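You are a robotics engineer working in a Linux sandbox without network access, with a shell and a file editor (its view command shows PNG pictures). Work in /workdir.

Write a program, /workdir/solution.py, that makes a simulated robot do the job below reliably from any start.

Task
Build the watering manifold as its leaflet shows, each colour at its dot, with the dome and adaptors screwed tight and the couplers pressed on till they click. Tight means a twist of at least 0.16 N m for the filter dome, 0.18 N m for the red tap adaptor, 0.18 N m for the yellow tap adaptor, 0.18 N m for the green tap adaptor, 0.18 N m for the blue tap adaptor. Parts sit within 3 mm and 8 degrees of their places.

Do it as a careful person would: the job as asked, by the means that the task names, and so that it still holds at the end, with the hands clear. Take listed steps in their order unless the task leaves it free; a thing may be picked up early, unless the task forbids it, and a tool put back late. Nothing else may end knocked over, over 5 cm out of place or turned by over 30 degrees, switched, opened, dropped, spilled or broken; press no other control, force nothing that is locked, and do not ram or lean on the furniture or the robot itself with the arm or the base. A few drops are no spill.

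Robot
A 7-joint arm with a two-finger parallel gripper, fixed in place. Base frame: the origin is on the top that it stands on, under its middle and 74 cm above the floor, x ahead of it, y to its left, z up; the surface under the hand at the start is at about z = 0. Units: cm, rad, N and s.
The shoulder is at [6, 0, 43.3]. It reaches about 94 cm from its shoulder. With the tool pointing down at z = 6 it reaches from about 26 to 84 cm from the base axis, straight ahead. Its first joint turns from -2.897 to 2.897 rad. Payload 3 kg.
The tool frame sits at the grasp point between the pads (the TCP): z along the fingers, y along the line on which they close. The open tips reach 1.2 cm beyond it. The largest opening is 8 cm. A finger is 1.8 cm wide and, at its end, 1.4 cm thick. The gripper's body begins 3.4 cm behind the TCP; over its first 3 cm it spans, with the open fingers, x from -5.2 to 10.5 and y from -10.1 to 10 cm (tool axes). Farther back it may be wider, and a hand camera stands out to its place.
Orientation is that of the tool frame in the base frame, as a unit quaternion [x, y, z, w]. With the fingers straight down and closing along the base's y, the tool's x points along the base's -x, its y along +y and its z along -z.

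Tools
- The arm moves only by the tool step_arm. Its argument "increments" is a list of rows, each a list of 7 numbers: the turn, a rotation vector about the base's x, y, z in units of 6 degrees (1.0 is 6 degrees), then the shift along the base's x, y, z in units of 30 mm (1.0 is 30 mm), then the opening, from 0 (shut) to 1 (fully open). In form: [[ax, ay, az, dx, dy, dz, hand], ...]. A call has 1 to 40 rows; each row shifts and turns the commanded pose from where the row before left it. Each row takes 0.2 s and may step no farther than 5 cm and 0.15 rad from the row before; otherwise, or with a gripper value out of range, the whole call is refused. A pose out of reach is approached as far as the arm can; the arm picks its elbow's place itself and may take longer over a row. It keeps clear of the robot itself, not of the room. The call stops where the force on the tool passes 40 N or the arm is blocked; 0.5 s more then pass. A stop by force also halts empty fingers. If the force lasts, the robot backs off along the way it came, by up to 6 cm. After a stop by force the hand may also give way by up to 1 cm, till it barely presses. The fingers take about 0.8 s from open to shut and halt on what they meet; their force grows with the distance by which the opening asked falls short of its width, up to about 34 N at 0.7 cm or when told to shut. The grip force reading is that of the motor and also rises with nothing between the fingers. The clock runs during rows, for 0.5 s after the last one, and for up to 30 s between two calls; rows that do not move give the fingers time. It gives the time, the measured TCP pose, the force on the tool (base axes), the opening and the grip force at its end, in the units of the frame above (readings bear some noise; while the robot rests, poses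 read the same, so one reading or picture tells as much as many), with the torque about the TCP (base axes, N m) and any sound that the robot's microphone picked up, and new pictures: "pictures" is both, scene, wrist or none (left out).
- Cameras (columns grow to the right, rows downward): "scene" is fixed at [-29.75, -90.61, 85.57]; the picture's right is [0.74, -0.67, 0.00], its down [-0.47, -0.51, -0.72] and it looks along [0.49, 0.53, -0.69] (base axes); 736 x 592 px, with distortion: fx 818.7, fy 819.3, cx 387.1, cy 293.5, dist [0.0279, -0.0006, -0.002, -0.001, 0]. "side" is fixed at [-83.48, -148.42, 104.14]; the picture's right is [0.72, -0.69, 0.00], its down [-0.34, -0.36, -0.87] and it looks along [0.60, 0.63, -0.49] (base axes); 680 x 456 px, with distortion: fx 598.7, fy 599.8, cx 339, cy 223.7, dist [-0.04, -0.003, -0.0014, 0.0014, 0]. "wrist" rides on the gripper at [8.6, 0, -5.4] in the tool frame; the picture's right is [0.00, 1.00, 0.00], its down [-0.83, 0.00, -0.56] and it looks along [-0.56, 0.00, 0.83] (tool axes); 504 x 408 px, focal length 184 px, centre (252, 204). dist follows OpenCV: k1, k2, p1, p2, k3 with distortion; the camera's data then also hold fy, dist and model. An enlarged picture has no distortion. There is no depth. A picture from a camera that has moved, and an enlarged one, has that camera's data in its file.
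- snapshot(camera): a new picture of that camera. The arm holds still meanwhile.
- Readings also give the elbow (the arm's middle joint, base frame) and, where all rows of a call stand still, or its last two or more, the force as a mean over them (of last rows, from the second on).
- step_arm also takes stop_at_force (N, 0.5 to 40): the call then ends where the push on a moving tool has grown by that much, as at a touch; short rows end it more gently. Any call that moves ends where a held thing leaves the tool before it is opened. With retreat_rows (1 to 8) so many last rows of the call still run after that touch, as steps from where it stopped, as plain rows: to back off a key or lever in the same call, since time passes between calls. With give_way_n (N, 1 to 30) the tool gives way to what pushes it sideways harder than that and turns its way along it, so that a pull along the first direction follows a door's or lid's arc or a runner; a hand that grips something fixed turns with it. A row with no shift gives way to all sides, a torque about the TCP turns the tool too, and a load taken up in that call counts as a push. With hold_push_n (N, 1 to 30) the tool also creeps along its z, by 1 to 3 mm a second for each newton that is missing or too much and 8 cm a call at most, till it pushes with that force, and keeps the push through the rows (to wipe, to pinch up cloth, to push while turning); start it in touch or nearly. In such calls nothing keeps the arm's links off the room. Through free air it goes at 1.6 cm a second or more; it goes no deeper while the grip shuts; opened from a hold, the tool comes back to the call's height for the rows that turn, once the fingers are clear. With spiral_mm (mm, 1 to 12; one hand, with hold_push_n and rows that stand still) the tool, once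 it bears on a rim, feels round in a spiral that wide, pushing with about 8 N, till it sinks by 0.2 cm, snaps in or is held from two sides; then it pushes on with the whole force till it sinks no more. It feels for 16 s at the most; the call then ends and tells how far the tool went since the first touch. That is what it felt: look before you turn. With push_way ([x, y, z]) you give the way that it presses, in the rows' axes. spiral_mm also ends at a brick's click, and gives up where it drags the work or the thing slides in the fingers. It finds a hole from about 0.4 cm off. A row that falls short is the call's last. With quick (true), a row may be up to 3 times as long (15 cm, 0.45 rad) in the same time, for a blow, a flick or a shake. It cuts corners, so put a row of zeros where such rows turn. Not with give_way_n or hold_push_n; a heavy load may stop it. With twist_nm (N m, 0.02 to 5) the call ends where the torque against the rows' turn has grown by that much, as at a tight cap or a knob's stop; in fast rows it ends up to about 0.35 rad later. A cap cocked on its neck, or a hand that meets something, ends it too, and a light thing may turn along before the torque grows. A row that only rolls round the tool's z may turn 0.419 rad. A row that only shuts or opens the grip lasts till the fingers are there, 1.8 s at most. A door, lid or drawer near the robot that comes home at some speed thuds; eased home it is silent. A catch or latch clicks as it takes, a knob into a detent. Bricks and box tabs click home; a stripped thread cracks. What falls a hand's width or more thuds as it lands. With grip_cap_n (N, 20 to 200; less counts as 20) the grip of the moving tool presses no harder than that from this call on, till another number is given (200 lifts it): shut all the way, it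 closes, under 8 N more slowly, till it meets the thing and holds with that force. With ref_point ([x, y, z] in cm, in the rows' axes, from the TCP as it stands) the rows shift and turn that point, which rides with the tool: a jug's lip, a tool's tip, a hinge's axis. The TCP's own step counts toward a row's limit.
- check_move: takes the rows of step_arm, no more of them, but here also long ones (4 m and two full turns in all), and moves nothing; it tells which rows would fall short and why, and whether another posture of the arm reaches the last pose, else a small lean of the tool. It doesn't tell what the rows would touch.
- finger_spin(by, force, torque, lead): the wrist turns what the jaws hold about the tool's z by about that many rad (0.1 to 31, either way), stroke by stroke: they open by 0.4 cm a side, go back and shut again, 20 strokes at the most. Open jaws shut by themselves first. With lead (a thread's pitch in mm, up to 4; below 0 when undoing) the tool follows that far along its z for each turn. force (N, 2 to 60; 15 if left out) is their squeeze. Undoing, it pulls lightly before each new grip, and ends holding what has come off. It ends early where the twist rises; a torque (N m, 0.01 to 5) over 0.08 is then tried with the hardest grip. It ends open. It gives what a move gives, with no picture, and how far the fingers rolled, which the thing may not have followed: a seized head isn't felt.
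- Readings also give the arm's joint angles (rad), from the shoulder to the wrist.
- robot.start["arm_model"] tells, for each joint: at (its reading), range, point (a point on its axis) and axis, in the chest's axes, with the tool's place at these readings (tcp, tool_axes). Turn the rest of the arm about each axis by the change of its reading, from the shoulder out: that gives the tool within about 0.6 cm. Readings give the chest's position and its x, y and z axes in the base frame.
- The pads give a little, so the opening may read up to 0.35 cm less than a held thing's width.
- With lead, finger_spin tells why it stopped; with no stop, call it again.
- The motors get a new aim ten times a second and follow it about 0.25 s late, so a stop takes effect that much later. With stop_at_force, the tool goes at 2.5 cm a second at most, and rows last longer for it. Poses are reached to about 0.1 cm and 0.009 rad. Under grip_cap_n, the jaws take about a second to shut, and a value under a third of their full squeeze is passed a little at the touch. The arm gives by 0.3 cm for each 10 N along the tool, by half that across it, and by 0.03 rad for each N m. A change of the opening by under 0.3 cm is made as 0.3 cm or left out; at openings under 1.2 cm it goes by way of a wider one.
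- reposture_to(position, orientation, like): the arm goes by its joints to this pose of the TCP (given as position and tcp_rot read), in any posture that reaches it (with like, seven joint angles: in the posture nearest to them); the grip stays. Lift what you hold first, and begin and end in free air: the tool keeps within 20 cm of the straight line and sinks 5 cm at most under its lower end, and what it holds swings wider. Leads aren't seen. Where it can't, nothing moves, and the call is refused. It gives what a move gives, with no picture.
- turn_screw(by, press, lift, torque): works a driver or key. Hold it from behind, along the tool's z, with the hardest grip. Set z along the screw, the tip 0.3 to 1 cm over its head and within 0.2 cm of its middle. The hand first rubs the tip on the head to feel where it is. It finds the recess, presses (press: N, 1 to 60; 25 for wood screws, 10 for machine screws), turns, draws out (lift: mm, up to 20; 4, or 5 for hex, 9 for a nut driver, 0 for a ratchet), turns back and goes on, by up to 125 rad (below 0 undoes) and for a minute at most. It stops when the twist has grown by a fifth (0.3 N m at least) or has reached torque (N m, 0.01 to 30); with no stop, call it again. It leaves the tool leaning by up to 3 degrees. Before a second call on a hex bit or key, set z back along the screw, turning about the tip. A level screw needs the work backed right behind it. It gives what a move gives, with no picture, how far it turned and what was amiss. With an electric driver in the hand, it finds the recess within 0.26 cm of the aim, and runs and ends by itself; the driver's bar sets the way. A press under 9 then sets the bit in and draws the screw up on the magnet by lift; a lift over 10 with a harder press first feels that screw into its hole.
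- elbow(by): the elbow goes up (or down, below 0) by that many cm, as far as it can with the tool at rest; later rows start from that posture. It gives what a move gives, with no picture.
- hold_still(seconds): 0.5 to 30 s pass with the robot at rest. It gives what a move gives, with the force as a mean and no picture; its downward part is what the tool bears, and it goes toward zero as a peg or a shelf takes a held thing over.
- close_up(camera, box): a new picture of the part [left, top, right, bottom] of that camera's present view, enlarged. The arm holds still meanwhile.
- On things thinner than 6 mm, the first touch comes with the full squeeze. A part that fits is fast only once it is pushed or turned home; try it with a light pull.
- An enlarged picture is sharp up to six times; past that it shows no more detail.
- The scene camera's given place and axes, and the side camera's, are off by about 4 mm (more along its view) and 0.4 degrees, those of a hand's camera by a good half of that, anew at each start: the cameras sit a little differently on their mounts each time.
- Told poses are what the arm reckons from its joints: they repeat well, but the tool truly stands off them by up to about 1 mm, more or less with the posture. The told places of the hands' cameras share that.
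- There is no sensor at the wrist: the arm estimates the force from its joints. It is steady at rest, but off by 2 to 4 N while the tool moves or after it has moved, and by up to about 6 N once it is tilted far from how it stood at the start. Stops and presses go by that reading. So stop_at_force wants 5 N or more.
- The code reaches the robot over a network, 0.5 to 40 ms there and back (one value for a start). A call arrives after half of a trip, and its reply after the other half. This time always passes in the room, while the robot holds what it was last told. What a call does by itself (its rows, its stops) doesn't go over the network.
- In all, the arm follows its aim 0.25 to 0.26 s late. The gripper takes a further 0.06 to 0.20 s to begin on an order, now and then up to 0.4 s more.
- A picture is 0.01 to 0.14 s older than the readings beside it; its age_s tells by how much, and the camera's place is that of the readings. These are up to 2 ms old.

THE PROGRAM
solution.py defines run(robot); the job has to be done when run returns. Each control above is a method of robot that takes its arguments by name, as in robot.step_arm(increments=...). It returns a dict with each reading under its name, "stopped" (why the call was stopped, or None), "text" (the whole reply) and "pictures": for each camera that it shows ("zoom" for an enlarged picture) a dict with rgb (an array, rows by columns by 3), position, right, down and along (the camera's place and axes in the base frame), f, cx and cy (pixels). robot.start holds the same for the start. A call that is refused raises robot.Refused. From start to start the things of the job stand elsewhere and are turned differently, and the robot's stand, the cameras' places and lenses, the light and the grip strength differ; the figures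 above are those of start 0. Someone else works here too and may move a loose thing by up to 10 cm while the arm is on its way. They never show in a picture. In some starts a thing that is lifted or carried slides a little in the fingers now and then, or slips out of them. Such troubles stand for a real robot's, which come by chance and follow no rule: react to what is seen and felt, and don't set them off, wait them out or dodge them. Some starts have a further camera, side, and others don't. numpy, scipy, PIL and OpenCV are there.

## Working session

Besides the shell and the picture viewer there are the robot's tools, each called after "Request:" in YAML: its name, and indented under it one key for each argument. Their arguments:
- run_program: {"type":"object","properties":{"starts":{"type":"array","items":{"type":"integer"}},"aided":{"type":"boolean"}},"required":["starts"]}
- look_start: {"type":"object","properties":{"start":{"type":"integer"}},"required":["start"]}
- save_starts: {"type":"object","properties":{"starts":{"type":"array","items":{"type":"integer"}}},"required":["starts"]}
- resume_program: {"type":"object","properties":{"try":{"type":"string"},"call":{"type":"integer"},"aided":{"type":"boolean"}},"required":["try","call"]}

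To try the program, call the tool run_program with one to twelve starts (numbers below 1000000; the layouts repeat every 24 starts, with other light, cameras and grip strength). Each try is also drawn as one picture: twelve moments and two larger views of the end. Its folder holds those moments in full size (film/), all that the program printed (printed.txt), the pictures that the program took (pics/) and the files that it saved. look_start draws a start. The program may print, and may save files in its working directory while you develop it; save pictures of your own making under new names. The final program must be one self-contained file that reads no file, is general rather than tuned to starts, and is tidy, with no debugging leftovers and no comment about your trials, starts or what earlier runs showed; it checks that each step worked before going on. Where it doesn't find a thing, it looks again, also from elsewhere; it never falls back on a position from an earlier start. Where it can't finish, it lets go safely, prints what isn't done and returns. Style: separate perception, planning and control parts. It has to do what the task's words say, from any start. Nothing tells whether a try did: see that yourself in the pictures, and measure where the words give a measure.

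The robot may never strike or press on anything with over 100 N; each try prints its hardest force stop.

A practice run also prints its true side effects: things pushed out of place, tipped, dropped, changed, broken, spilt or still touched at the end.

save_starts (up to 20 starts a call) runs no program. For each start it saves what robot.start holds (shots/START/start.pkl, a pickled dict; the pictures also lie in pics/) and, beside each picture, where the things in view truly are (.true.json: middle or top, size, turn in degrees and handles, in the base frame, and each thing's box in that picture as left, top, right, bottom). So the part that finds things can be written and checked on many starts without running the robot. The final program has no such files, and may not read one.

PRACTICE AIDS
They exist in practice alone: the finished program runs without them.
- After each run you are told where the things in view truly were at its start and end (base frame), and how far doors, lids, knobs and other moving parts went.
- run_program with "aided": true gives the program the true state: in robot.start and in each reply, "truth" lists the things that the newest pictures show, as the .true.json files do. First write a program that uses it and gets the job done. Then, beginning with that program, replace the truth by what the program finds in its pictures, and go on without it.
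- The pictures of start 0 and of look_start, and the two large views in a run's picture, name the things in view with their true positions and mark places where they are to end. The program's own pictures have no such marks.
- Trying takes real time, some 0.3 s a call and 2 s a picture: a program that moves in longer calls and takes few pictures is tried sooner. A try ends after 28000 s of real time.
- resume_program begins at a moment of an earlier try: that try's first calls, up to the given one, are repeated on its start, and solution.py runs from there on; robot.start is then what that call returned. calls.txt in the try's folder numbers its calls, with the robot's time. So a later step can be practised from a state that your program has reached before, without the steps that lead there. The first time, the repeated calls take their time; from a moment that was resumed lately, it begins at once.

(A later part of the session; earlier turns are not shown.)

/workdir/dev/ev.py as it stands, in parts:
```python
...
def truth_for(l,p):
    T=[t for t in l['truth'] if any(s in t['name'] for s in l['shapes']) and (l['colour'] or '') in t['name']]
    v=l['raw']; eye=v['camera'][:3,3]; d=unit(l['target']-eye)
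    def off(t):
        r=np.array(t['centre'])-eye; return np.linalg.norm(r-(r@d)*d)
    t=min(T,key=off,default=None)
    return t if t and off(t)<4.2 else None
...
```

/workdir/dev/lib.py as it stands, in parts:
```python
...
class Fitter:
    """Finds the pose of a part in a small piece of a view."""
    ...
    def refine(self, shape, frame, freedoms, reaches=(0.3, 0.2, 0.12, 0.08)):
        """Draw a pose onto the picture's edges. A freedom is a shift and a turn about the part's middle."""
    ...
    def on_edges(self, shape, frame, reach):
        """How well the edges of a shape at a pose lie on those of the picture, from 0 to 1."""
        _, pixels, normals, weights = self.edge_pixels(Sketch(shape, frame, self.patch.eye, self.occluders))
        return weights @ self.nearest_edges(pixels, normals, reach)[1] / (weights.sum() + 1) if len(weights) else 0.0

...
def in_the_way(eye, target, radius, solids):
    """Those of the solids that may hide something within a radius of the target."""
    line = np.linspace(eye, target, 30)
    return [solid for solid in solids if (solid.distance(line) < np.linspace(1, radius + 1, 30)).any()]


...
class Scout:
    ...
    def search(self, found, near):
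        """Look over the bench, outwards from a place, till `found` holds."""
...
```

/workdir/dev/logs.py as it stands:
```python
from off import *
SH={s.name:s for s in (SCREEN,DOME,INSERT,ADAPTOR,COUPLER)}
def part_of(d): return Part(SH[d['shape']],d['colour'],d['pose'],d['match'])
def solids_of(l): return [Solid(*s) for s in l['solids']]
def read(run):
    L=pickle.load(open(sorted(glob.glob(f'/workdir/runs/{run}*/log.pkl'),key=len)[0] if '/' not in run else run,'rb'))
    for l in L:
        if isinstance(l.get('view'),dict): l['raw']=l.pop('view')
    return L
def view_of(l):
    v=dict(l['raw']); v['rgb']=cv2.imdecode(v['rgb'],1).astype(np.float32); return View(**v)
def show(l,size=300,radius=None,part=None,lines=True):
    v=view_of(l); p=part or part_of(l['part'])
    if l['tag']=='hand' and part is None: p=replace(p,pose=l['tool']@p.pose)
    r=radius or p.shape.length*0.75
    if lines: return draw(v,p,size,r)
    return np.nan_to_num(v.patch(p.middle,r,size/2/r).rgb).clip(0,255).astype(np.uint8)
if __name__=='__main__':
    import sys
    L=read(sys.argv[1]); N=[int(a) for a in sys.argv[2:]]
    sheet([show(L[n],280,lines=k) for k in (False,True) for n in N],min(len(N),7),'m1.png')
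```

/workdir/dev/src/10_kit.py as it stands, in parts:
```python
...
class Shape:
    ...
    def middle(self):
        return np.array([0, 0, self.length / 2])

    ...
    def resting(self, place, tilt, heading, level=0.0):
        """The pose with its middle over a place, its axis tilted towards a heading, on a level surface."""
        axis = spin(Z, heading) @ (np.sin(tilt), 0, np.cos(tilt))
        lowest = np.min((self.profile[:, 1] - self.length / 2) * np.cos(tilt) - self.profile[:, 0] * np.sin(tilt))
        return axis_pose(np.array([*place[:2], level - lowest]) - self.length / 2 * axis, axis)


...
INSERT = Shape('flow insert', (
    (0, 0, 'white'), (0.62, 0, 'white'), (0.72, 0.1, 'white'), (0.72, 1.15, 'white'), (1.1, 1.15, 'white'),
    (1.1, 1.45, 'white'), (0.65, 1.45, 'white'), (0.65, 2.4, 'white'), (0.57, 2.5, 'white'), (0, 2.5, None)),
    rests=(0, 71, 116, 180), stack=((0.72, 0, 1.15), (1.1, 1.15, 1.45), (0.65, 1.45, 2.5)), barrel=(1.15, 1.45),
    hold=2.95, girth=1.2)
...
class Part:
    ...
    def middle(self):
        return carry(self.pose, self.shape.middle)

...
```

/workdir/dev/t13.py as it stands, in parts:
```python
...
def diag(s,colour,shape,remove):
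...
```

View /workdir/dev/m1.png

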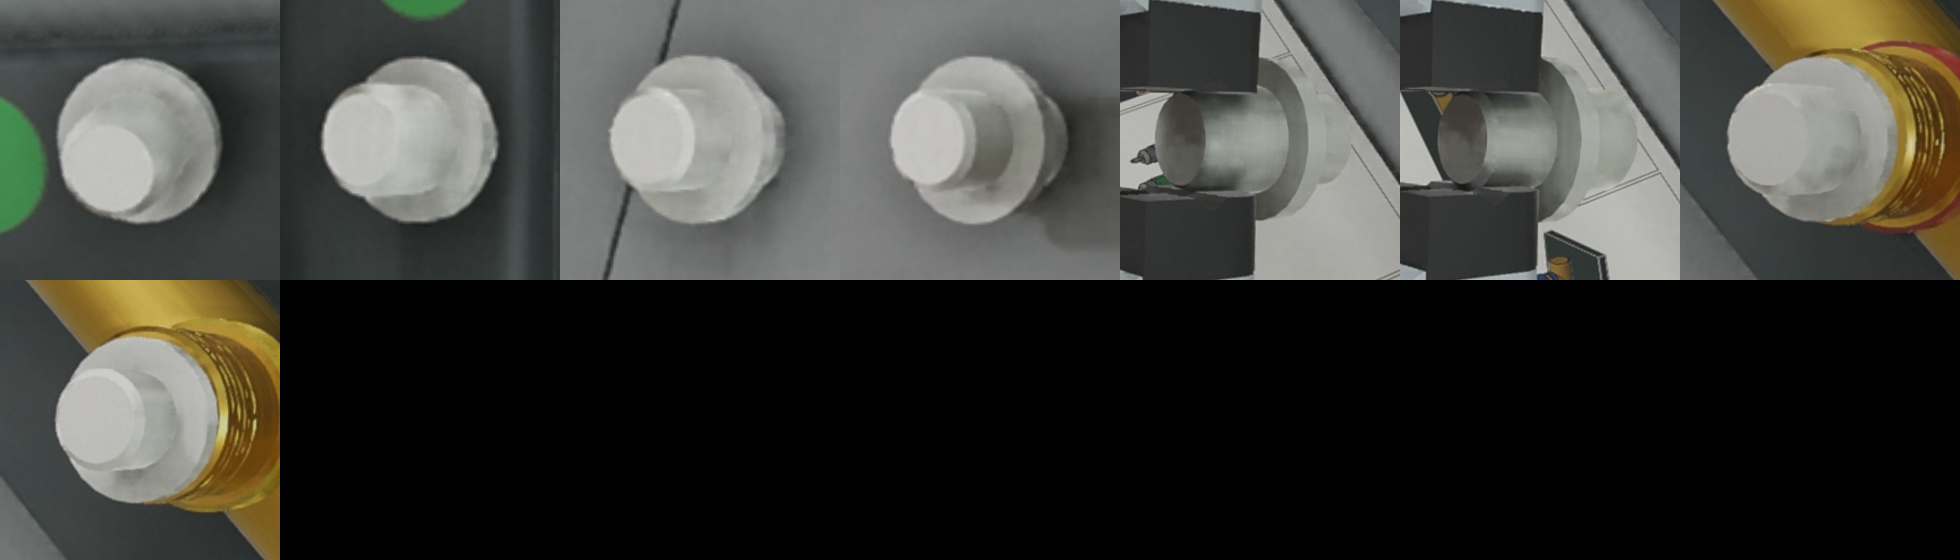

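```bash
cd /workdir/dev; sed -n 100,103p ../runs/028_start108/calls.txt | cut -c1-300; cat > t55.py <<'EOF'
from ev import *
from multiprocessing import Pool
def vote(job):
    run,n,l,tilt=job; v=view_of(l); p=part_of(l['part']); level=p.middle[2]-1.25
    f=Fitter(v,p.middle,2.2,60,None,in_the_way(v.eye,p.middle,3,solids_of(l)))
    out=[]
    for t in (0,np.pi):
        fr=f.refine(INSERT,INSERT.resting(p.middle,t,0,level),np.diag([1,1,0.3,0,0,0])[:3],(0.15,0.1,0.07,0.05))
        out.append([f.on_edges(INSERT,fr,r) for r in (0.03,0.05)])
    return run,n,tilt,np.array(out[0])-np.array(out[1])
jobs=[]
for f in sorted(glob.glob('/workdir/runs/02[5-8]*/log.pkl')):
    for n,l in enumerate(read(f)):
        if l['tag']=='identify' and l['part']['shape']=='flow insert' and l['part']['match']>0.4 and len(l['shapes'])==1 and abs(l['part']['pose'][2,2])>0.99:
            t=truth_for(l,None)
            if t and np.linalg.norm(l['raw']['camera'][:3,3]-l['target'])<20: jobs.append((f.split('/')[3],n,l,t['tilt']))
with Pool(2) as P: R=P.map(vote,jobs)
up=np.array([r[3] for r in R if r[2]<10]); print(len(up),np.percentile(up,[0,2,10,50,90],axis=0).T)
for r in R:
    if r[2]>10 or r[3][0]<0.03: print(r)
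EOF
OMP_NUM_THREADS=1 OPENBLAS_NUM_THREADS=1 python t55.py
```

```text
100 190.7 s reposture_to
101 191.8 s reposture_to
102 192.6 s reposture_to
103 193.3 s step_arm
187 [[0.08 0.13 0.18 0.23 0.29]
 [0.1  0.12 0.17 0.2  0.24]]
('028_start108', 42, 180, array([-0.19, -0.22]))
```

```bash
cd /workdir/dev; awk '$1+0>=2015 && $1+0<=2160' ../runs/028_start99/trace.txt | grep -v "m-0\|carry legs" | cut -c1-170 | head -40; echo ...; awk '$1+0>=2466' ../runs/028_start99/trace.txt | grep -v "m-0\|carry legs\|overview\|look round\|red\|green\|blue" | cut -c1-170 | head -40
```

```text
2021.1   DROP hose coupler yellow [39.9   9.46 19.13]
2022.2   HEARD thud
2024.3 TROUBLE in travel : the part slipped out of the fingers (test) | tool [39.89  9.47 19.12] w 0.0
2026.3  look round [39.89  9.47 19.12]
2028.6   #124 overview 1 spots
2028.6   #125 identify yellow coupler [28.64 25.57  1.5 ] t90 m0.77 d32 err [0.04 0.07 0.  ] tilt 90 dyaw -91
2028.6 SEAT yellow hose coupler
2028.6  move yellow coupler [28.64 25.57  1.5 ] t90 m0.77 open 5.0 skew 0 z [ 0.65 -0.48 -0.59] cost 4.4 to [30.41 34.12  2.21] 2.6
2037.7   #126 identify yellow coupler [28.66 25.55  1.5 ] t90 m0.77 d17 err [0.06 0.05 0.  ] tilt 90 dyaw -91
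2047.4  picked w 2.86
2059.3   touch left 0.76 at [30.44 34.18  2.17] lateral [0.03 0.06]
2061.8  move yellow coupler [29.94 33.89  3.  ] t0 m0.77 open 5.0 skew 0 z [ 0.  0. -1.] cost 0.3
2066.5   #127 identify yellow coupler [29.95 33.83  3.  ] t0 m0.56 d16 err [0.05 0.03 0.  ] tilt 0 dyaw 0
2076.3  picked w 2.58
2089.6   manifold [40.34  2.89  0.01] -91.00 n 4 misfit 0.012
2089.6   #128 in hand thought [-0.05  0.    0.72] seen [0. 0. 0.] pitch -0.0 m0.21 w2.55 true [-0.36  0.02  0.2 ] tilt 46
2094.2   touch left 2.04 at [40.32  2.4  14.37] lateral [0.03 0.05]
2099.9   SPIRAL 4.0 [41.14  3.09 13.2 ] stopped in row 3: it sank and bears agai [2.54 1.16 5.74]
2113.3   pressed [42.15  3.68 10.62] 
2118.8   SHOVE [42.51  3.79  8.58] 
2122.1   PULL False
2125.0 TROUBLE in fill : the part is not home | tool [42.43  3.7  19.47] w 3.85
2126.4  look round [29.94 33.89  3.  ]
2129.4   #129 overview 0 spots
2129.4 SEAT yellow hose coupler
2138.7   manifold [40.32  2.87  0.01] -91.14 n 4 misfit 0.025
2139.7   #130 on seat [ 0.03 -0.    1.17] m0.09 true [ 3.89  3.83 -7.71] tilt 0
2145.6 TROUBLE in reach_for : the part is not on its seat | tool [40.32  2.4  12.88] w 0.0
2147.4  look round [40.32  2.4  12.88]
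2149.9   #131 overview 1 spots
2149.9 SEAT green hose coupler
2149.9  move green coupler [ 25.12 -31.7    1.5 ] t90 m0.63 open 5.0 skew 0 z [ 0.  0. -1.] cost 1.0 to [ 35.02 -33.42   1.82] 2.4
...
2466.7   #145 on seat [-0.07 -0.    0.02] m0.57 true [-0.2   0.06  0.07] tilt 0
2466.7 SEAT yellow hose coupler
2471.4   #148 LEANING yellow coupler [ 34.01 -23.91   4.55] t150 m0.00 d34 err [-10.19 -30.11   0.15] tilt 0 dyaw -0
2507.5   #150 identify yellow coupler [ 32.25 -18.99   3.3 ] t90 m0.01 d36 err [-11.95 -25.19  -1.1 ] tilt 0 dyaw -0
2507.5   #151 LEANING yellow coupler [ 32.9  -17.48   2.23] t75 m0.08 d36 err [-11.3  -23.68  -2.17] tilt 0 dyaw -0
2507.5   #152 identify yellow coupler [ 32.34 -19.9    3.34] t115 m0.03 d37 err [-11.86 -26.1   -1.06] tilt 0 dyaw -0
2507.5   #153 LEANING yellow coupler [ 32.76 -17.42   2.8 ] t60 m0.12 d37 err [-11.44 -23.62  -1.6 ] tilt 0 dyaw -0
2507.5   #154 identify yellow coupler [ 35.06 -19.73   3.34] t115 m0.01 d37 err [ -9.14 -25.93  -1.06] tilt 0 dyaw -0
2507.5   #155 LEANING yellow coupler [ 32.69 -17.44   2.8 ] t60 m0.13 d37 err [-11.51 -23.64  -1.6 ] tilt 0 dyaw -0
2507.5   #157 LEANING yellow coupler [ 34.48 -25.81   4.55] t150 m0.01 d35 err [ -9.72 -32.01   0.15] tilt 0 dyaw -0
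2507.5   #159 LEANING yellow coupler [ 34.51 -25.84   4.55] t150 m0.01 d34 err [ -9.69 -32.04   0.15] tilt 0 dyaw -0
2507.5   #160 identify yellow coupler [ 32.51 -19.04   3.3 ] t90 m0.01 d37 err [-11.69 -25.24  -1.1 ] tilt 0 dyaw -0
2507.5   #161 LEANING yellow coupler [ 32.7  -17.41   2.8 ] t60 m0.12 d37 err [-11.5  -23.61  -1.6 ] tilt 0 dyaw -0
2507.5   #164 identify yellow coupler [ 35.78 -19.32   3.3 ] t90 m0.03 d39 err [ -8.42 -25.52  -1.1 ] tilt 0 dyaw -0
2507.5   #165 LEANING yellow coupler [ 32.7  -17.43   2.8 ] t60 m0.15 d39 err [-11.5  -23.63  -1.6 ] tilt 0 dyaw -0
2507.5   #166 identify yellow coupler [ 36.   -19.68   3.3 ] t90 m0.00 d38 err [ -8.2  -25.88  -1.1 ] tilt 0 dyaw -0
2507.5   #167 LEANING yellow coupler [ 35.34 -17.4    1.49] t105 m0.08 d38 err [ -8.86 -23.6   -2.91] tilt 0 dyaw -0
2507.5   #169 LEANING yellow coupler [ 35.96 -24.14   2.33] t135 m0.01 d36 err [ -8.24 -30.34  -2.07] tilt 0 dyaw -0
2819.5   #173 LEANING yellow coupler [ 32.96 -16.84   1.5 ] t90 m0.05 d31 err [-11.24 -23.04  -2.9 ] tilt 0 dyaw -0
2819.5   #177 LEANING yellow coupler [ 35.08 -16.82   1.49] t105 m0.08 d31 err [ -9.12 -23.02  -2.91] tilt 0 dyaw -0
2819.5   #181 LEANING yellow coupler [ 35.1  -16.84   1.49] t105 m0.05 d32 err [ -9.1  -23.04  -2.91] tilt 0 dyaw -0
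2819.5   #183 LEANING yellow coupler [ 35.2  -18.38   2.33] t135 m0.02 d33 err [ -9.   -24.58  -2.07] tilt 0 dyaw -0
3017.5   #188 LEANING yellow coupler [ 33.43 -18.97   4.55] t150 m0.02 d32 err [-10.77 -25.17   0.15] tilt 0 dyaw -0
3017.5   #191 identify yellow coupler [ 39.18 -25.68   3.3 ] t90 m0.00 d34 err [ -5.02 -31.88  -1.1 ] tilt 0 dyaw -0
3017.5   #192 LEANING yellow coupler [ 37.22 -25.51   4.98] t45 m0.00 d34 err [ -6.98 -31.71   0.58] tilt 0 dyaw 0
3150.3   #199 identify yellow coupler [44.32  6.19  4.5 ] t0 m0.69 d44 err [ 0.12 -0.01  0.1 ] tilt 0 dyaw -0
3150.3  move yellow coupler [44.32  6.19  4.5 ] t0 m0.69 open 5.0 skew 0 z [-0.31  0.   -0.95] cost 5.0 to [37.32 31.13  3.03] 2.2
3174.8   #200 identify yellow coupler [41.94  3.99  3.  ] t90 m0.07 d16 err [-2.26 -2.21 -1.4 ] tilt 0 dyaw -0
3174.8   #201 LEANING yellow coupler [42.18  4.27  1.5 ] t90 m0.06 d16 err [-2.02 -1.93 -2.9 ] tilt 0 dyaw -0
3174.8  NOT AS PLANNED w 4.98
3208.0   #203 identify yellow coupler [44.28  6.18  4.5 ] t0 m0.70 d30 err [ 0.08 -0.02  0.1 ] tilt 0 dyaw -0
3208.0  move yellow coupler [44.28  6.18  4.5 ] t0 m0.70 open 5.0 skew 0 z [-0.31  0.   -0.95] cost 4.9 to [40.28 33.77  3.03] 2.6
3222.4   #205 LEANING yellow coupler [41.69  3.07  2.33] t135 m0.00 d16 err [-2.51 -3.13 -2.07] tilt 0 dyaw -0
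3222.4  NOT AS PLANNED w 4.98
3255.2   #211 identify yellow coupler [ 38.46 -16.69   4.8 ] t0 m0.17 d40 err [ -5.74 -22.89   0.4 ] tilt 0 dyaw -0
3351.2   #214 identify yellow coupler [44.28  6.2   4.5 ] t0 m0.72 d30 err [0.08 0.   0.1 ] tilt 0 dyaw -0
3351.2  move yellow coupler [44.28  6.2   4.5 ] t0 m0.72 open 5.0 skew 0 z [-0.31  0.   -0.95] cost 4.8 to [30.24 33.44  3.03] 2.6
3371.2   #215 identify yellow coupler [41.53  6.81  3.04] t115 m0.08 d16 err [-2.67  0.61 -1.36] tilt 0 dyaw -0
3371.2   #216 LEANING yellow coupler [42.5   3.77  1.5 ] t90 m0.10 d16 err [-1.7  -2.43 -2.9 ] tilt 0 dyaw -0
3371.2  NOT AS PLANNED w 4.98
```

```bash
cd /workdir/dev; awk '$1+0>=2070 && $1+0<=2090' ../runs/028_start99/trace.txt | cut -c1-150; awk '$1+0>=1720 && $1+0<=2110' ../runs/028_start105/trace.txt | grep -v "m-0\|carry legs\|overview\|look round\|coupler.*d[234]" | cut -c1-165 | head -60; python - <<'EOF'
import glob,re,collections,numpy as np
D=collections.defaultdict(list)
for f in glob.glob('/workdir/runs/02[6-8]*/trace.txt'):
    for l in open(f):
        if ' move ' in l: k=[s for s in('screen','dome','insert','adaptor','coupler') if s in l][0]
        m=re.search(r'in hand.*pitch (\S+) m(\S+) w(\S+).*tilt (\d+)',l)
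        if m:
            D[k].append(float(m[2]))
            if int(m[4])>4 or abs(float(m[1]))>4: print(f.split('/')[3],k,l.strip()[:150])
for k,v in D.items(): print(k,len(v),np.percentile(v,[0,2,10,50]))
EOF
python logs.py 028_start99 128 144 124 127 2>&1 | tail -1; python logs.py 028_start99 128 144 127
```

```text
2076.3  picked w 2.58
2076.3   carry legs 11 vias 2 z [10.24 13.   16.   18.5 ]
2089.6   manifold [40.34  2.89  0.01] -91.00 n 4 misfit 0.012
2089.6   #128 in hand thought [-0.05  0.    0.72] seen [0. 0. 0.] pitch -0.0 m0.21 w2.55 true [-0.36  0.02  0.2 ] tilt 46
1722.3  picked w 4.76
1727.7   DROP tap adaptor green [36.32  7.13  4.81]
1731.2 TROUBLE in travel : the part slipped out of the fingers (test) | tool [36.26  7.17  4.8 ] w 4.34
1735.7   #172 identify green adaptor [61.25  2.26  1.5 ] t110 m0.55 d34 err [ 12.25   1.66 -20.3 ] tilt 96 dyaw -117
1735.7 SEAT green tap adaptor
1735.7  move green adaptor [61.25  2.26  1.5 ] t110 m0.55 open 5.2 skew 15 z [ 0.45  0.38 -0.81] cost 4.8 to [44.87  2.17  2.3 ] 4.0
1747.8  NOT AS PLANNED w 5.33
1756.3   #175 identify green adaptor [ 42.43 -13.13   1.6 ] t90 m0.61 d33 err [ -6.97  -7.63 -20.  ] tilt 100 dyaw 63
1756.3 TROUBLE in next_move : the part cannot be grasped | tool [49.05 -4.76 22.34] w 5.33
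1769.1   #179 identify green adaptor [18.09 -5.89  1.6 ] t90 m0.52 d42 err [-25.11   8.51 -22.  ] tilt 98 dyaw 57
1769.1 SEAT green tap adaptor
1769.1  move green adaptor [18.09 -5.89  1.6 ] t90 m0.52 open 5.2 skew 12 z [-0.7  -0.4  -0.59] cost 5.3 to [38.7  -1.32  1.99] 3.2
1810.0  NOT AS PLANNED w 5.33
1816.9   #182 identify green adaptor [ 20.47 -28.13   1.6 ] t90 m0.57 d25 err [  1.67  -2.03 -14.  ] tilt 101 dyaw -69
1816.9  move green adaptor [ 20.47 -28.13   1.6 ] t90 m0.57 open 5.2 skew 0 z [-0.   -0.59 -0.81] cost 5.4 to [41.95 -3.02  2.24] 5.1
1830.6  NOT AS PLANNED w 5.33
1851.3   #185 identify blue adaptor [ 27.17 -22.36   1.6 ] t90 m0.87 d33 err [-0.13  0.04  0.  ] tilt 90 dyaw -4
1851.3   #188 identify green adaptor [ 24.84 -51.93   1.5 ] t110 m0.51 d33 err [  3.74  -9.73 -20.1 ] tilt 101 dyaw -129
1851.3  move green adaptor [ 24.84 -51.93   1.5 ] t110 m0.51 open 5.2 skew 0 z [ 0.12 -0.03 -0.99] cost 0.6 to [ 24.6  -47.97   2.07] 4.3
1866.5  NOT AS PLANNED w 5.33
1873.6   #194 identify green adaptor [ 18.25 -74.55   1.5 ] t110 m0.46 d42 err [ -7.85 -23.35 -22.1 ] tilt 99 dyaw 119
1873.6  move green adaptor [ 18.25 -74.55   1.5 ] t110 m0.46 open 5.2 skew 0 z [-0.08 -0.18 -0.98] cost 0.8 to [ 24.26 -46.74   2.07] 5.3
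1893.0  NOT AS PLANNED w 5.33
1913.2   #204 identify green adaptor [ 32.2  -60.57   3.3 ] t110 m0.49 d42 err [ 15.5   14.03 -20.3 ] tilt 100 dyaw -134
1913.2   #205 LEANING green adaptor [ 31.18 -61.22   4.44] t60 m0.53 d42 err [ 14.48  13.38 -19.16] tilt 100 dyaw -79
1913.2  move green adaptor [ 32.2  -60.57   3.3 ] t110 m0.49 open 5.2 skew 0 z [-0.01  0.12 -0.99] cost 1.5 to [ 27.7  -46.3    2.07] 4.1
1957.7  NOT AS PLANNED w 5.33
1983.5   #209 identify green adaptor [ 38.07 -81.37   1.6 ] t90 m0.49 d42 err [  5.17 -22.07 -21.9 ] tilt 100 dyaw -121
1983.5 TROUBLE in next_move : the part cannot be grasped | tool [ 32.07 -59.01  24.22] w 5.33
1998.6 SEAT blue tap adaptor
1998.6  move blue adaptor [ 27.17 -22.36   1.6 ] t90 m0.87 open 5.2 skew 0 z [-0. -0. -1.] cost 2.0 to [43.38 -3.85  1.92] 2.6
2014.7   #212 identify blue adaptor [ 27.18 -22.34   1.6 ] t90 m0.80 d15 err [-0.12  0.06 -0.  ] tilt 90 dyaw -5
2021.3   touch left 1.80 at [ 26.64 -21.86   3.72] lateral [0.05 0.1 ]
2022.4 TROUBLE in pick : the hand met something on its way down | tool [ 26.6  -21.91   8.39] w 5.1
2027.3   #213 identify blue adaptor [ 27.48 -22.15   1.6 ] t90 m0.81 d30 err [-0.12  0.05  0.  ] tilt 90 dyaw 90
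2027.3 SEAT blue tap adaptor
2027.3  move blue adaptor [ 27.48 -22.15   1.6 ] t90 m0.81 open 5.2 skew 0 z [ 0.13 -0.09 -0.99] cost 2.3 to [ 23.48 -39.65   1.92] 3.8
2038.5   #215 identify blue adaptor [ 27.48 -22.19   1.6 ] t90 m0.79 d15 err [-0.12  0.01 -0.  ] tilt 90 dyaw 89
2044.8   touch left 2.51 at [ 26.42 -21.46   4.43] lateral [ 0.01 -0.02]
2045.7 TROUBLE in pick : the hand met something on its way down | tool [ 26.43 -21.38   8.45] w 5.1
2052.8   #216 identify blue adaptor [ 27.56 -22.09   1.6 ] t90 m0.80 d30 err [-0.14  0.01  0.  ] tilt 92 dyaw 89
2052.8 SEAT blue tap adaptor
2052.8  move blue adaptor [ 27.56 -22.09   1.6 ] t90 m0.80 open 5.2 skew 0 z [-0.  0. -1.] cost 2.3 to [ 23.8  -41.61   1.92] 2.8
2062.8   #218 identify blue adaptor [ 27.63 -22.07   1.6 ] t90 m0.82 d17 err [-0.07  0.03 -0.  ] tilt 92 dyaw 88
2069.7   touch left 1.55 at [ 26.14 -21.14   3.47] lateral [ 0.01 -0.06]
2070.8 TROUBLE in pick : the hand met something on its way down | tool [ 26.08 -21.08   8.45] w 5.1
2078.0   #219 identify blue adaptor [ 27.47 -23.3    1.6 ] t90 m0.83 d30 err [-0.13  0.1   0.  ] tilt 90 dyaw 90
2078.0 SEAT green tap adaptor
2087.3   #221 identify blue adaptor [ 27.47 -23.31   1.6 ] t90 m0.81 d30 err [-0.13  0.09  0.  ] tilt 90 dyaw 90
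2087.3   #223 identify green adaptor [ 47.17 -37.54   1.6 ] t90 m0.41 d33 err [ 11.87  -3.84 -20.1 ] tilt 99 dyaw -92
2087.3   #224 LEANING green adaptor [ 46.5  -37.26   2.64] t60 m0.57 d33 err [ 11.2   -3.56 -19.06] tilt 99 dyaw -76
2087.3  move green adaptor [ 46.5  -37.26   2.64] t60 m0.57 open 6.2 skew 42 z [ 0.3   0.05 -0.95] cost 6.8 to [ 20.88 -48.94   2.59] 3.3
KeyError: 'part'Traceback (most recent call last):
  File "<stdin>", line 5, in <module>
IndexError: list index out of range
```

View /workdir/dev/m1.png

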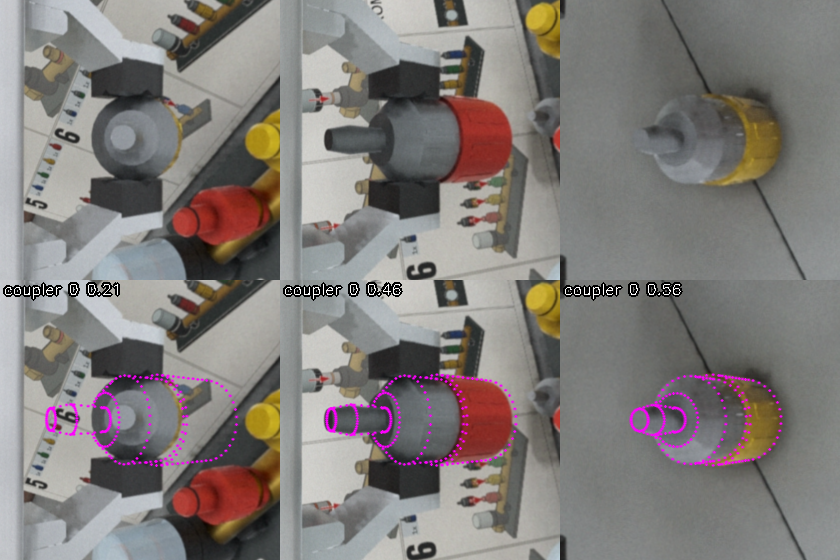

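```bash
cd /workdir/dev; wc -l src/*.py; cat src/00_head.py src/10_kit.py
```

```text
   147 src/00_head.py
   216 src/10_kit.py
   285 src/20_view.py
   288 src/22_parts.py
    89 src/23_stock.py
    40 src/24_eyes.py
   141 src/30_arm.py
   111 src/31_paths.py
   327 src/32_plans.py
    93 src/50_driver.py
   130 src/51_hand.py
   187 src/55_scout.py
   243 src/58_job.py
  2297 total
"""Build the watering manifold: screen, dome, inserts, adaptors and couplers, in the leaflet's order.

Lengths are in cm, angles in rad unless named degrees; poses are 4 x 4 matrices in the base frame.
The file runs from geometry and the kit's shapes through perception, planning and control to the job.
"""
from contextlib import suppress
from dataclasses import dataclass, field, replace
from functools import cache, cached_property
from itertools import chain, groupby, product

import cv2
import numpy as np
from scipy.optimize import least_squares
from scipy.spatial.transform import Rotation


class Trouble(Exception):
    """A step did not work out."""
    weight = 1


class Lost(Trouble):
    """A search of the whole bench did not find a part."""
    weight = 3


class NoWay(Trouble):
    """The arm was not moved, as no free way was found for it."""


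# ======================================================================================
# Geometry
# ======================================================================================

X, Y, Z = np.eye(3)


def unit(v):
    v = np.asarray(v, float)
    return v / np.maximum(np.linalg.norm(v, axis=-1, keepdims=True), 1e-12)


def spin(axis, angle):
    """Rotation matrices about a unit axis, for one angle or an array of them."""
    angle = np.asarray(angle, float)[..., None, None]
    cross = np.cross(np.eye(3), axis)
    return np.eye(3) + np.sin(angle) * cross + (1 - np.cos(angle)) * (cross @ cross)


def pose(rotation=np.eye(3), position=(0, 0, 0)):
    rotation, position = np.asarray(rotation, float), np.asarray(position, float)
    result = np.zeros(np.broadcast_shapes(rotation.shape[:-2], position.shape[:-1]) + (4, 4))
    result[..., :3, :3], result[..., :3, 3], result[..., 3, 3] = rotation, position, 1
    return result


def flat_pose(x, y, yaw):
    return pose(spin(Z, yaw), (x, y, 0))


def axis_pose(position, axis):
    """A pose whose z is the given axis."""
    z = unit(axis)
    y = unit(np.cross(Z, z)) if abs(z[2]) < 0.9 else unit(np.cross(z, X))
    return pose(np.column_stack([np.cross(y, z), y, z]), position)


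def inverse(frame):
    back = np.swapaxes(frame[..., :3, :3], -1, -2)
    return pose(back, -(back @ frame[..., :3, 3:])[..., 0])


def carry(frame, points):
    """Points given in a frame (or in each of a stack of frames), in the frame's parent."""
    points = np.asarray(points, float)
    if frame.ndim == 2:
        return points @ frame[:3, :3].T + frame[:3, 3]
    return points @ np.swapaxes(frame[..., :3, :3], -1, -2) + frame[..., None, :3, 3]


def shifted(frame, offset):
    return pose(frame[..., :3, :3], frame[..., :3, 3] + offset)


def yaw_of(frame):
    return np.arctan2(frame[1, 0], frame[0, 0])


def angle_between(a, b):
    return np.arccos(np.clip(np.sum(unit(a) * unit(b), axis=-1), -1, 1))


def turn_between(a, b):
    """The rotation vector that takes the orientation of pose a to that of pose b."""
    return Rotation.from_matrix(b[:3, :3] @ a[:3, :3].T).as_rotvec()


def wrapped(angle):
    return (angle + np.pi) % (2 * np.pi) - np.pi


@dataclass
class Solid:
    """A box (three half sizes) or a cylinder along z (radius and half length) about its pose."""
    pose: np.ndarray
    half: tuple
    margin: float = 0.0

    def distance(self, points):
        local = np.abs((points - self.pose[:3, 3]) @ self.pose[:3, :3])
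        if len(self.half) == 2:
            local = np.stack([np.hypot(local[..., 0], local[..., 1]), local[..., 2]], axis=-1)
        beyond = local - self.half
        outside = np.sqrt(np.square(np.maximum(beyond, 0)).sum(axis=-1))
        return outside + np.minimum(beyond.max(axis=-1), 0) - self.margin

    def cuts(self, start, end):
        """Whether the straight lines from start to end pass through the solid."""
        start, end = ((points - self.pose[:3, 3]) @ self.pose[:3, :3] for points in (start, end))
        run, half = end - start + 1e-9, np.array(self.half) + self.margin
        sides = slice(0, 3) if len(half) == 3 else slice(2, 3)
        shares = np.stack([(sign * half[-(sides.stop - sides.start):] - start[..., sides]) / run[..., sides]
                           for sign in (-1, 1)])
        enter, leave = shares.min(axis=0).max(axis=-1), shares.max(axis=0).min(axis=-1)
        if len(half) == 2:
            square = np.sum(run[..., :2] ** 2, axis=-1)
            nearest = -np.sum(start[..., :2] * run[..., :2], axis=-1) / square
            room = half[0] ** 2 - np.sum((start[..., :2] + nearest[..., None] * run[..., :2]) ** 2, axis=-1)
            chord = np.sign(room) * np.sqrt(np.abs(room) / square)
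            enter, leave = np.maximum(enter, nearest - chord), np.minimum(leave, nearest + chord)
        return np.maximum(enter, 0) < np.minimum(leave, 1)


def ring(radius, z, count):
    angles = np.linspace(0, 2 * np.pi, count, endpoint=False)
    return np.column_stack([radius * np.cos(angles), radius * np.sin(angles), np.full(count, z)])


def box(frame, low, high, margin=0.0):
    low, high = np.array(low, float), np.array(high, float)
    return Solid(frame @ pose(position=(low + high) / 2), tuple((high - low) / 2), margin)


def post(frame, radius, bottom, top, x=0.0, y=0.0, margin=0.0):
    return Solid(frame @ pose(position=(x, y, (bottom + top) / 2)), (radius, (top - bottom) / 2), margin)


# ======================================================================================
# The kit and the bench
# ======================================================================================

COLOURS = ('red', 'yellow', 'green', 'blue')


@dataclass(eq=False)
class Shape:
    """A turned part. Its outline runs from the middle of its bottom round to that of its top,
    as (radius, height, paint of the face that starts there); 'own' is the part's own colour."""
    name: str
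    outline: tuple
    rests: tuple        # tilts of the axis, in degrees, at which it stays put on the bench
    stack: tuple        # cylinders that enclose it, each as radius, bottom and top
    barrel: tuple       # bottom and top of the stretch that is gripped from the side
    hold: float         # height of the TCP over the part's bottom when it is held from above
    girth: float        # width between the pads when it is held so
    squeeze: float = 200.0  # cap on the grip, in N

    @cached_property
    def profile(self):
        return np.array([corner[:2] for corner in self.outline], float)

    @cached_property
    def length(self):
        return self.profile[:, 1].max()

    @cached_property
    def radius(self):
        return self.profile[:, 0].max()

    @cached_property
    def middle(self):
        return np.array([0, 0, self.length / 2])

    @cached_property
    def hull(self):
        return np.vstack([ring(radius, z, 12) for radius, z in self.profile if radius > 0])

    def fits_grip(self, width):
        return abs(width - self.girth) < 0.35

    def resting(self, place, tilt, heading, level=0.0):
        """The pose with its middle over a place, its axis tilted towards a heading, on a level surface."""
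        axis = spin(Z, heading) @ (np.sin(tilt), 0, np.cos(tilt))
        lowest = np.min((self.profile[:, 1] - self.length / 2) * np.cos(tilt) - self.profile[:, 0] * np.sin(tilt))
        return axis_pose(np.array([*place[:2], level - lowest]) - self.length / 2 * axis, axis)


SCREEN = Shape('filter screen', (
    (0, 0, 'light'), (1.12, 0, 'light'), (1.25, 0.15, 'orange'), (1.25, 0.6, 'grey'), (1.25, 2.8, 'orange'),
    (1.25, 3.2, 'grey'), (1.25, 5.4, 'orange'), (1.25, 5.85, 'light'), (1.12, 6.0, 'light'), (0, 6.0, None)),
    rests=(0, 90), stack=((1.25, 0, 6.0),), barrel=(0.2, 5.8), hold=5.2, girth=2.45, squeeze=20.0)
DOME = Shape('filter dome', (
    (0, 1.5, 'pale'), (2.05, 1.5, 'dim'), (2.05, 0, 'dim'), (2.4, 0, 'black'), (2.4, 1.6, 'black'),
    (2.3, 1.7, 'pale'), (2.3, 6.1, 'pale'), (2.0, 6.4, 'pale'), (0, 6.4, None)),
    rests=(0, 90, 180), stack=((2.4, 0, 6.4),), barrel=(1.7, 6.1), hold=5.0, girth=4.7, squeeze=20.0)
INSERT = Shape('flow insert', (
    (0, 0, 'white'), (0.62, 0, 'white'), (0.72, 0.1, 'white'), (0.72, 1.15, 'white'), (1.1, 1.15, 'white'),
    (1.1, 1.45, 'white'), (0.65, 1.45, 'white'), (0.65, 2.4, 'white'), (0.57, 2.5, 'white'), (0, 2.5, None)),
    rests=(0, 71, 116, 180), stack=((0.72, 0, 1.15), (1.1, 1.15, 1.45), (0.65, 1.45, 2.5)), barrel=(1.15, 1.45),
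    hold=2.95, girth=1.2)
INSERT_FOOT = 1.25      # an insert that is wider between the pads stands on its head
ADAPTOR = Shape('tap adaptor', (
    (0, 2.0, 'own'), (1.3, 2.0, 'own'), (1.3, 0, 'own'), (1.6, 0, 'own'), (1.6, 2.5, 'own'), (1.48, 2.7, 'own'),
    (0.78, 2.7, 'own'), (0.78, 4.25, 'black'), (0.78, 4.5, 'own'), (0.78, 4.7, 'own'), (0.55, 5.0, 'own'),
    (0, 5.0, None)),
    rests=(0, 90, 110), stack=((1.6, 0, 2.7), (0.78, 2.7, 5.0)), barrel=(0.0, 2.5), hold=2.3, girth=3.1)
COUPLER = Shape('hose coupler', (
    (0, 2.3, 'dim'), (0.9, 2.3, 'own'), (0.9, 0, 'own'), (1.5, 0, 'own'), (1.5, 2.4, 'own'), (1.36, 2.4, 'grey'),
    (1.36, 3.7, 'grey'), (0.8, 4.35, 'grey'), (0.36, 4.35, 'grey'), (0.42, 5.45, 'grey'), (0.3, 6.0, 'grey'),
    (0, 6.0, None)),
    rests=(0, 90, 115), stack=((1.5, 0, 4.0), (0.55, 4.0, 6.0)), barrel=(0.0, 2.4), hold=3.75, girth=2.6)


@dataclass(eq=False)
class Part:
    shape: Shape
    colour: str
    pose: np.ndarray
    match: float = 1.0      # how well it agreed with the picture

    @property
    def axis(self):
        return self.pose[:3, 2]

    @property
    def middle(self):
        return carry(self.pose, self.shape.middle)

    @property
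    def tilt(self):
        return angle_between(self.axis, Z)

    @property
    def nearest_rest(self):
        return min(np.radians(self.shape.rests), key=lambda rest: abs(rest - self.tilt))

    def lies_like(self, other):
        return np.linalg.norm(self.middle - other.middle) < 0.6 and angle_between(self.axis, other.axis) < 0.2

    def solids(self, margin=0.0):
        return [post(self.pose, *cylinder, margin=margin) for cylinder in self.shape.stack]


# The manifold's frame lies under its middle, x running from the filter to the last outlet.
PLATE_TOP = 1.5
RIM_HEIGHT = 7.5
HOUSING_X = -13.5
OUTLET_SPACING = 6.5
OUTLET_X = -6.0 + OUTLET_SPACING * np.arange(4)
DOTS = np.array([(x, -4.0, PLATE_TOP) for x in OUTLET_X])
DOT_RADIUS = 1.1

# The bench's frame lies at the middle of the leaflet's foot, y pointing behind the leaflet.
LEAFLET_WIDTH, LEAFLET_HEIGHT, LEAFLET_LEAN = 42.0, 29.7, 0.47
BENCH_HALF_WIDTH, BENCH_FRONT, BENCH_BACK = 55.0, -58.0, 19.0
BLOCK_HEIGHT = 1.8
BENCH_TOP = box(pose(), (-300, -300, -50), (300, 300, 0))


def leaflet_face(bench):
    """A frame in the leaflet's face: x along its foot, y up its slope, z towards the reader."""
    return bench @ pose(spin(X, np.pi / 2 - LEAFLET_LEAN))


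@dataclass(eq=False)
class Seat:
    """A place on the manifold. The heights are those of the part's bottom."""
    shape: Shape
    colour: str
    x: float
    home: float         # when it is home
    entered: float      # it has found its bore or thread if it gets this far down
    mouth: float        # where it first meets anything
    fastening: str      # 'drop', 'press', 'screw' or 'click'
    twist: float = 0.0  # N m that count as tight
    filled: bool = False    # its part is on it
    done: bool = False      # and is home and fast

    def __str__(self):
        owner = self.colour or ('' if self.x == HOUSING_X else f'outlet {list(OUTLET_X).index(self.x) + 1}')
        return f'{owner} {self.shape.name}'.strip()


def seats_in_order(dot_colours):
    outlets = list(zip(OUTLET_X, dot_colours))
    return ([Seat(SCREEN, None, HOUSING_X, 6.0, 6.3, RIM_HEIGHT, 'drop'),
             Seat(DOME, None, HOUSING_X, 6.3, 7.15, 12.0, 'screw', 0.16)]
            + [Seat(INSERT, None, x, 6.35, 7.1, RIM_HEIGHT, 'press') for x, _ in outlets]
            + [Seat(ADAPTOR, colour, x, 6.4, 7.15, 8.9, 'screw', 0.18) for x, colour in outlets]
            + [Seat(COUPLER, colour, x, 9.1, 9.8, 11.4, 'click') for x, colour in outlets])


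@dataclass
class World:
    """What is known of the bench and of the things on it."""
    manifold: np.ndarray
    bench: np.ndarray
    block: Solid = None
    loose: list = field(default_factory=list)
    seats: list = field(default_factory=list)

    def on_seat(self, seat, bottom=None):
        frame = self.manifold @ pose(position=(seat.x, 0, seat.home if bottom is None else bottom))
        return Part(seat.shape, seat.colour, frame)

    def leaflet(self):
        half = LEAFLET_WIDTH / 2
        return box(leaflet_face(self.bench), (-half, 0, -9), (half, LEAFLET_HEIGHT, 0), margin=0.5)

    def walls(self):
        return [box(self.bench, (-300, BENCH_BACK, 0), (300, 300, 300)),
                box(self.bench, (-300, -300, 0), (-BENCH_HALF_WIDTH, 300, 300)),
                box(self.bench, (BENCH_HALF_WIDTH, -300, 0), (300, 300, 60))]

    def plate(self):
        return box(self.manifold, (-18, -5.5, 0), (18, 5.5, PLATE_TOP))

    def pipework(self, without=None):
        """The manifold above its plate, with the parts that are on it."""
        frame = self.manifold
        return ([box(frame, (-18, -1.9, PLATE_TOP), (16.8, 1.9, 5.5)),
                 post(frame, 2.3, PLATE_TOP, 5.9, x=HOUSING_X), post(frame, 1.95, 5.9, RIM_HEIGHT, x=HOUSING_X)]
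                + [post(frame, 1.3, 5.5, RIM_HEIGHT, x=x) for x in OUTLET_X]
                + [solid for seat in self.seats if seat.filled and seat is not without
                   for solid in self.on_seat(seat).solids()])

    def solids(self, without=None):
        """Everything that stands on the bench or round it, but for one loose part or that of one seat."""
        return (self.walls() + [self.leaflet(), self.plate()] + self.pipework(without) + [self.block] * bool(self.block)
                + [solid for part in self.loose if part is not without for solid in part.solids()])

    def tallest(self):
        return max([RIM_HEIGHT] + [seat.home + seat.shape.length for seat in self.seats if seat.filled])

    def level_at(self, place, reach=0.0):
        """The height of the surface under a place or within reach of it: the plate, the block or the bench."""
        for solid, height in ((self.plate(), PLATE_TOP), (self.block, BLOCK_HEIGHT)):
            if solid and solid.distance(np.array([*place[:2], 0.75])) < reach:
                return height
        return 0.0

    def parts_for(self, seat):
        return [part for part in self.loose if part.shape is seat.shape and part.colour == seat.colour]

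    def lacks(self, shape, colour):
        """Whether fewer loose parts of a kind are known than there are empty seats for them."""
        seats = [seat for seat in self.seats if seat.shape is shape and seat.colour == colour and not seat.filled]
        return bool(seats) and len(self.parts_for(seats[0])) < len(seats)

    def all_known(self):
        return not any(self.lacks(seat.shape, seat.colour) for seat in self.seats)
```

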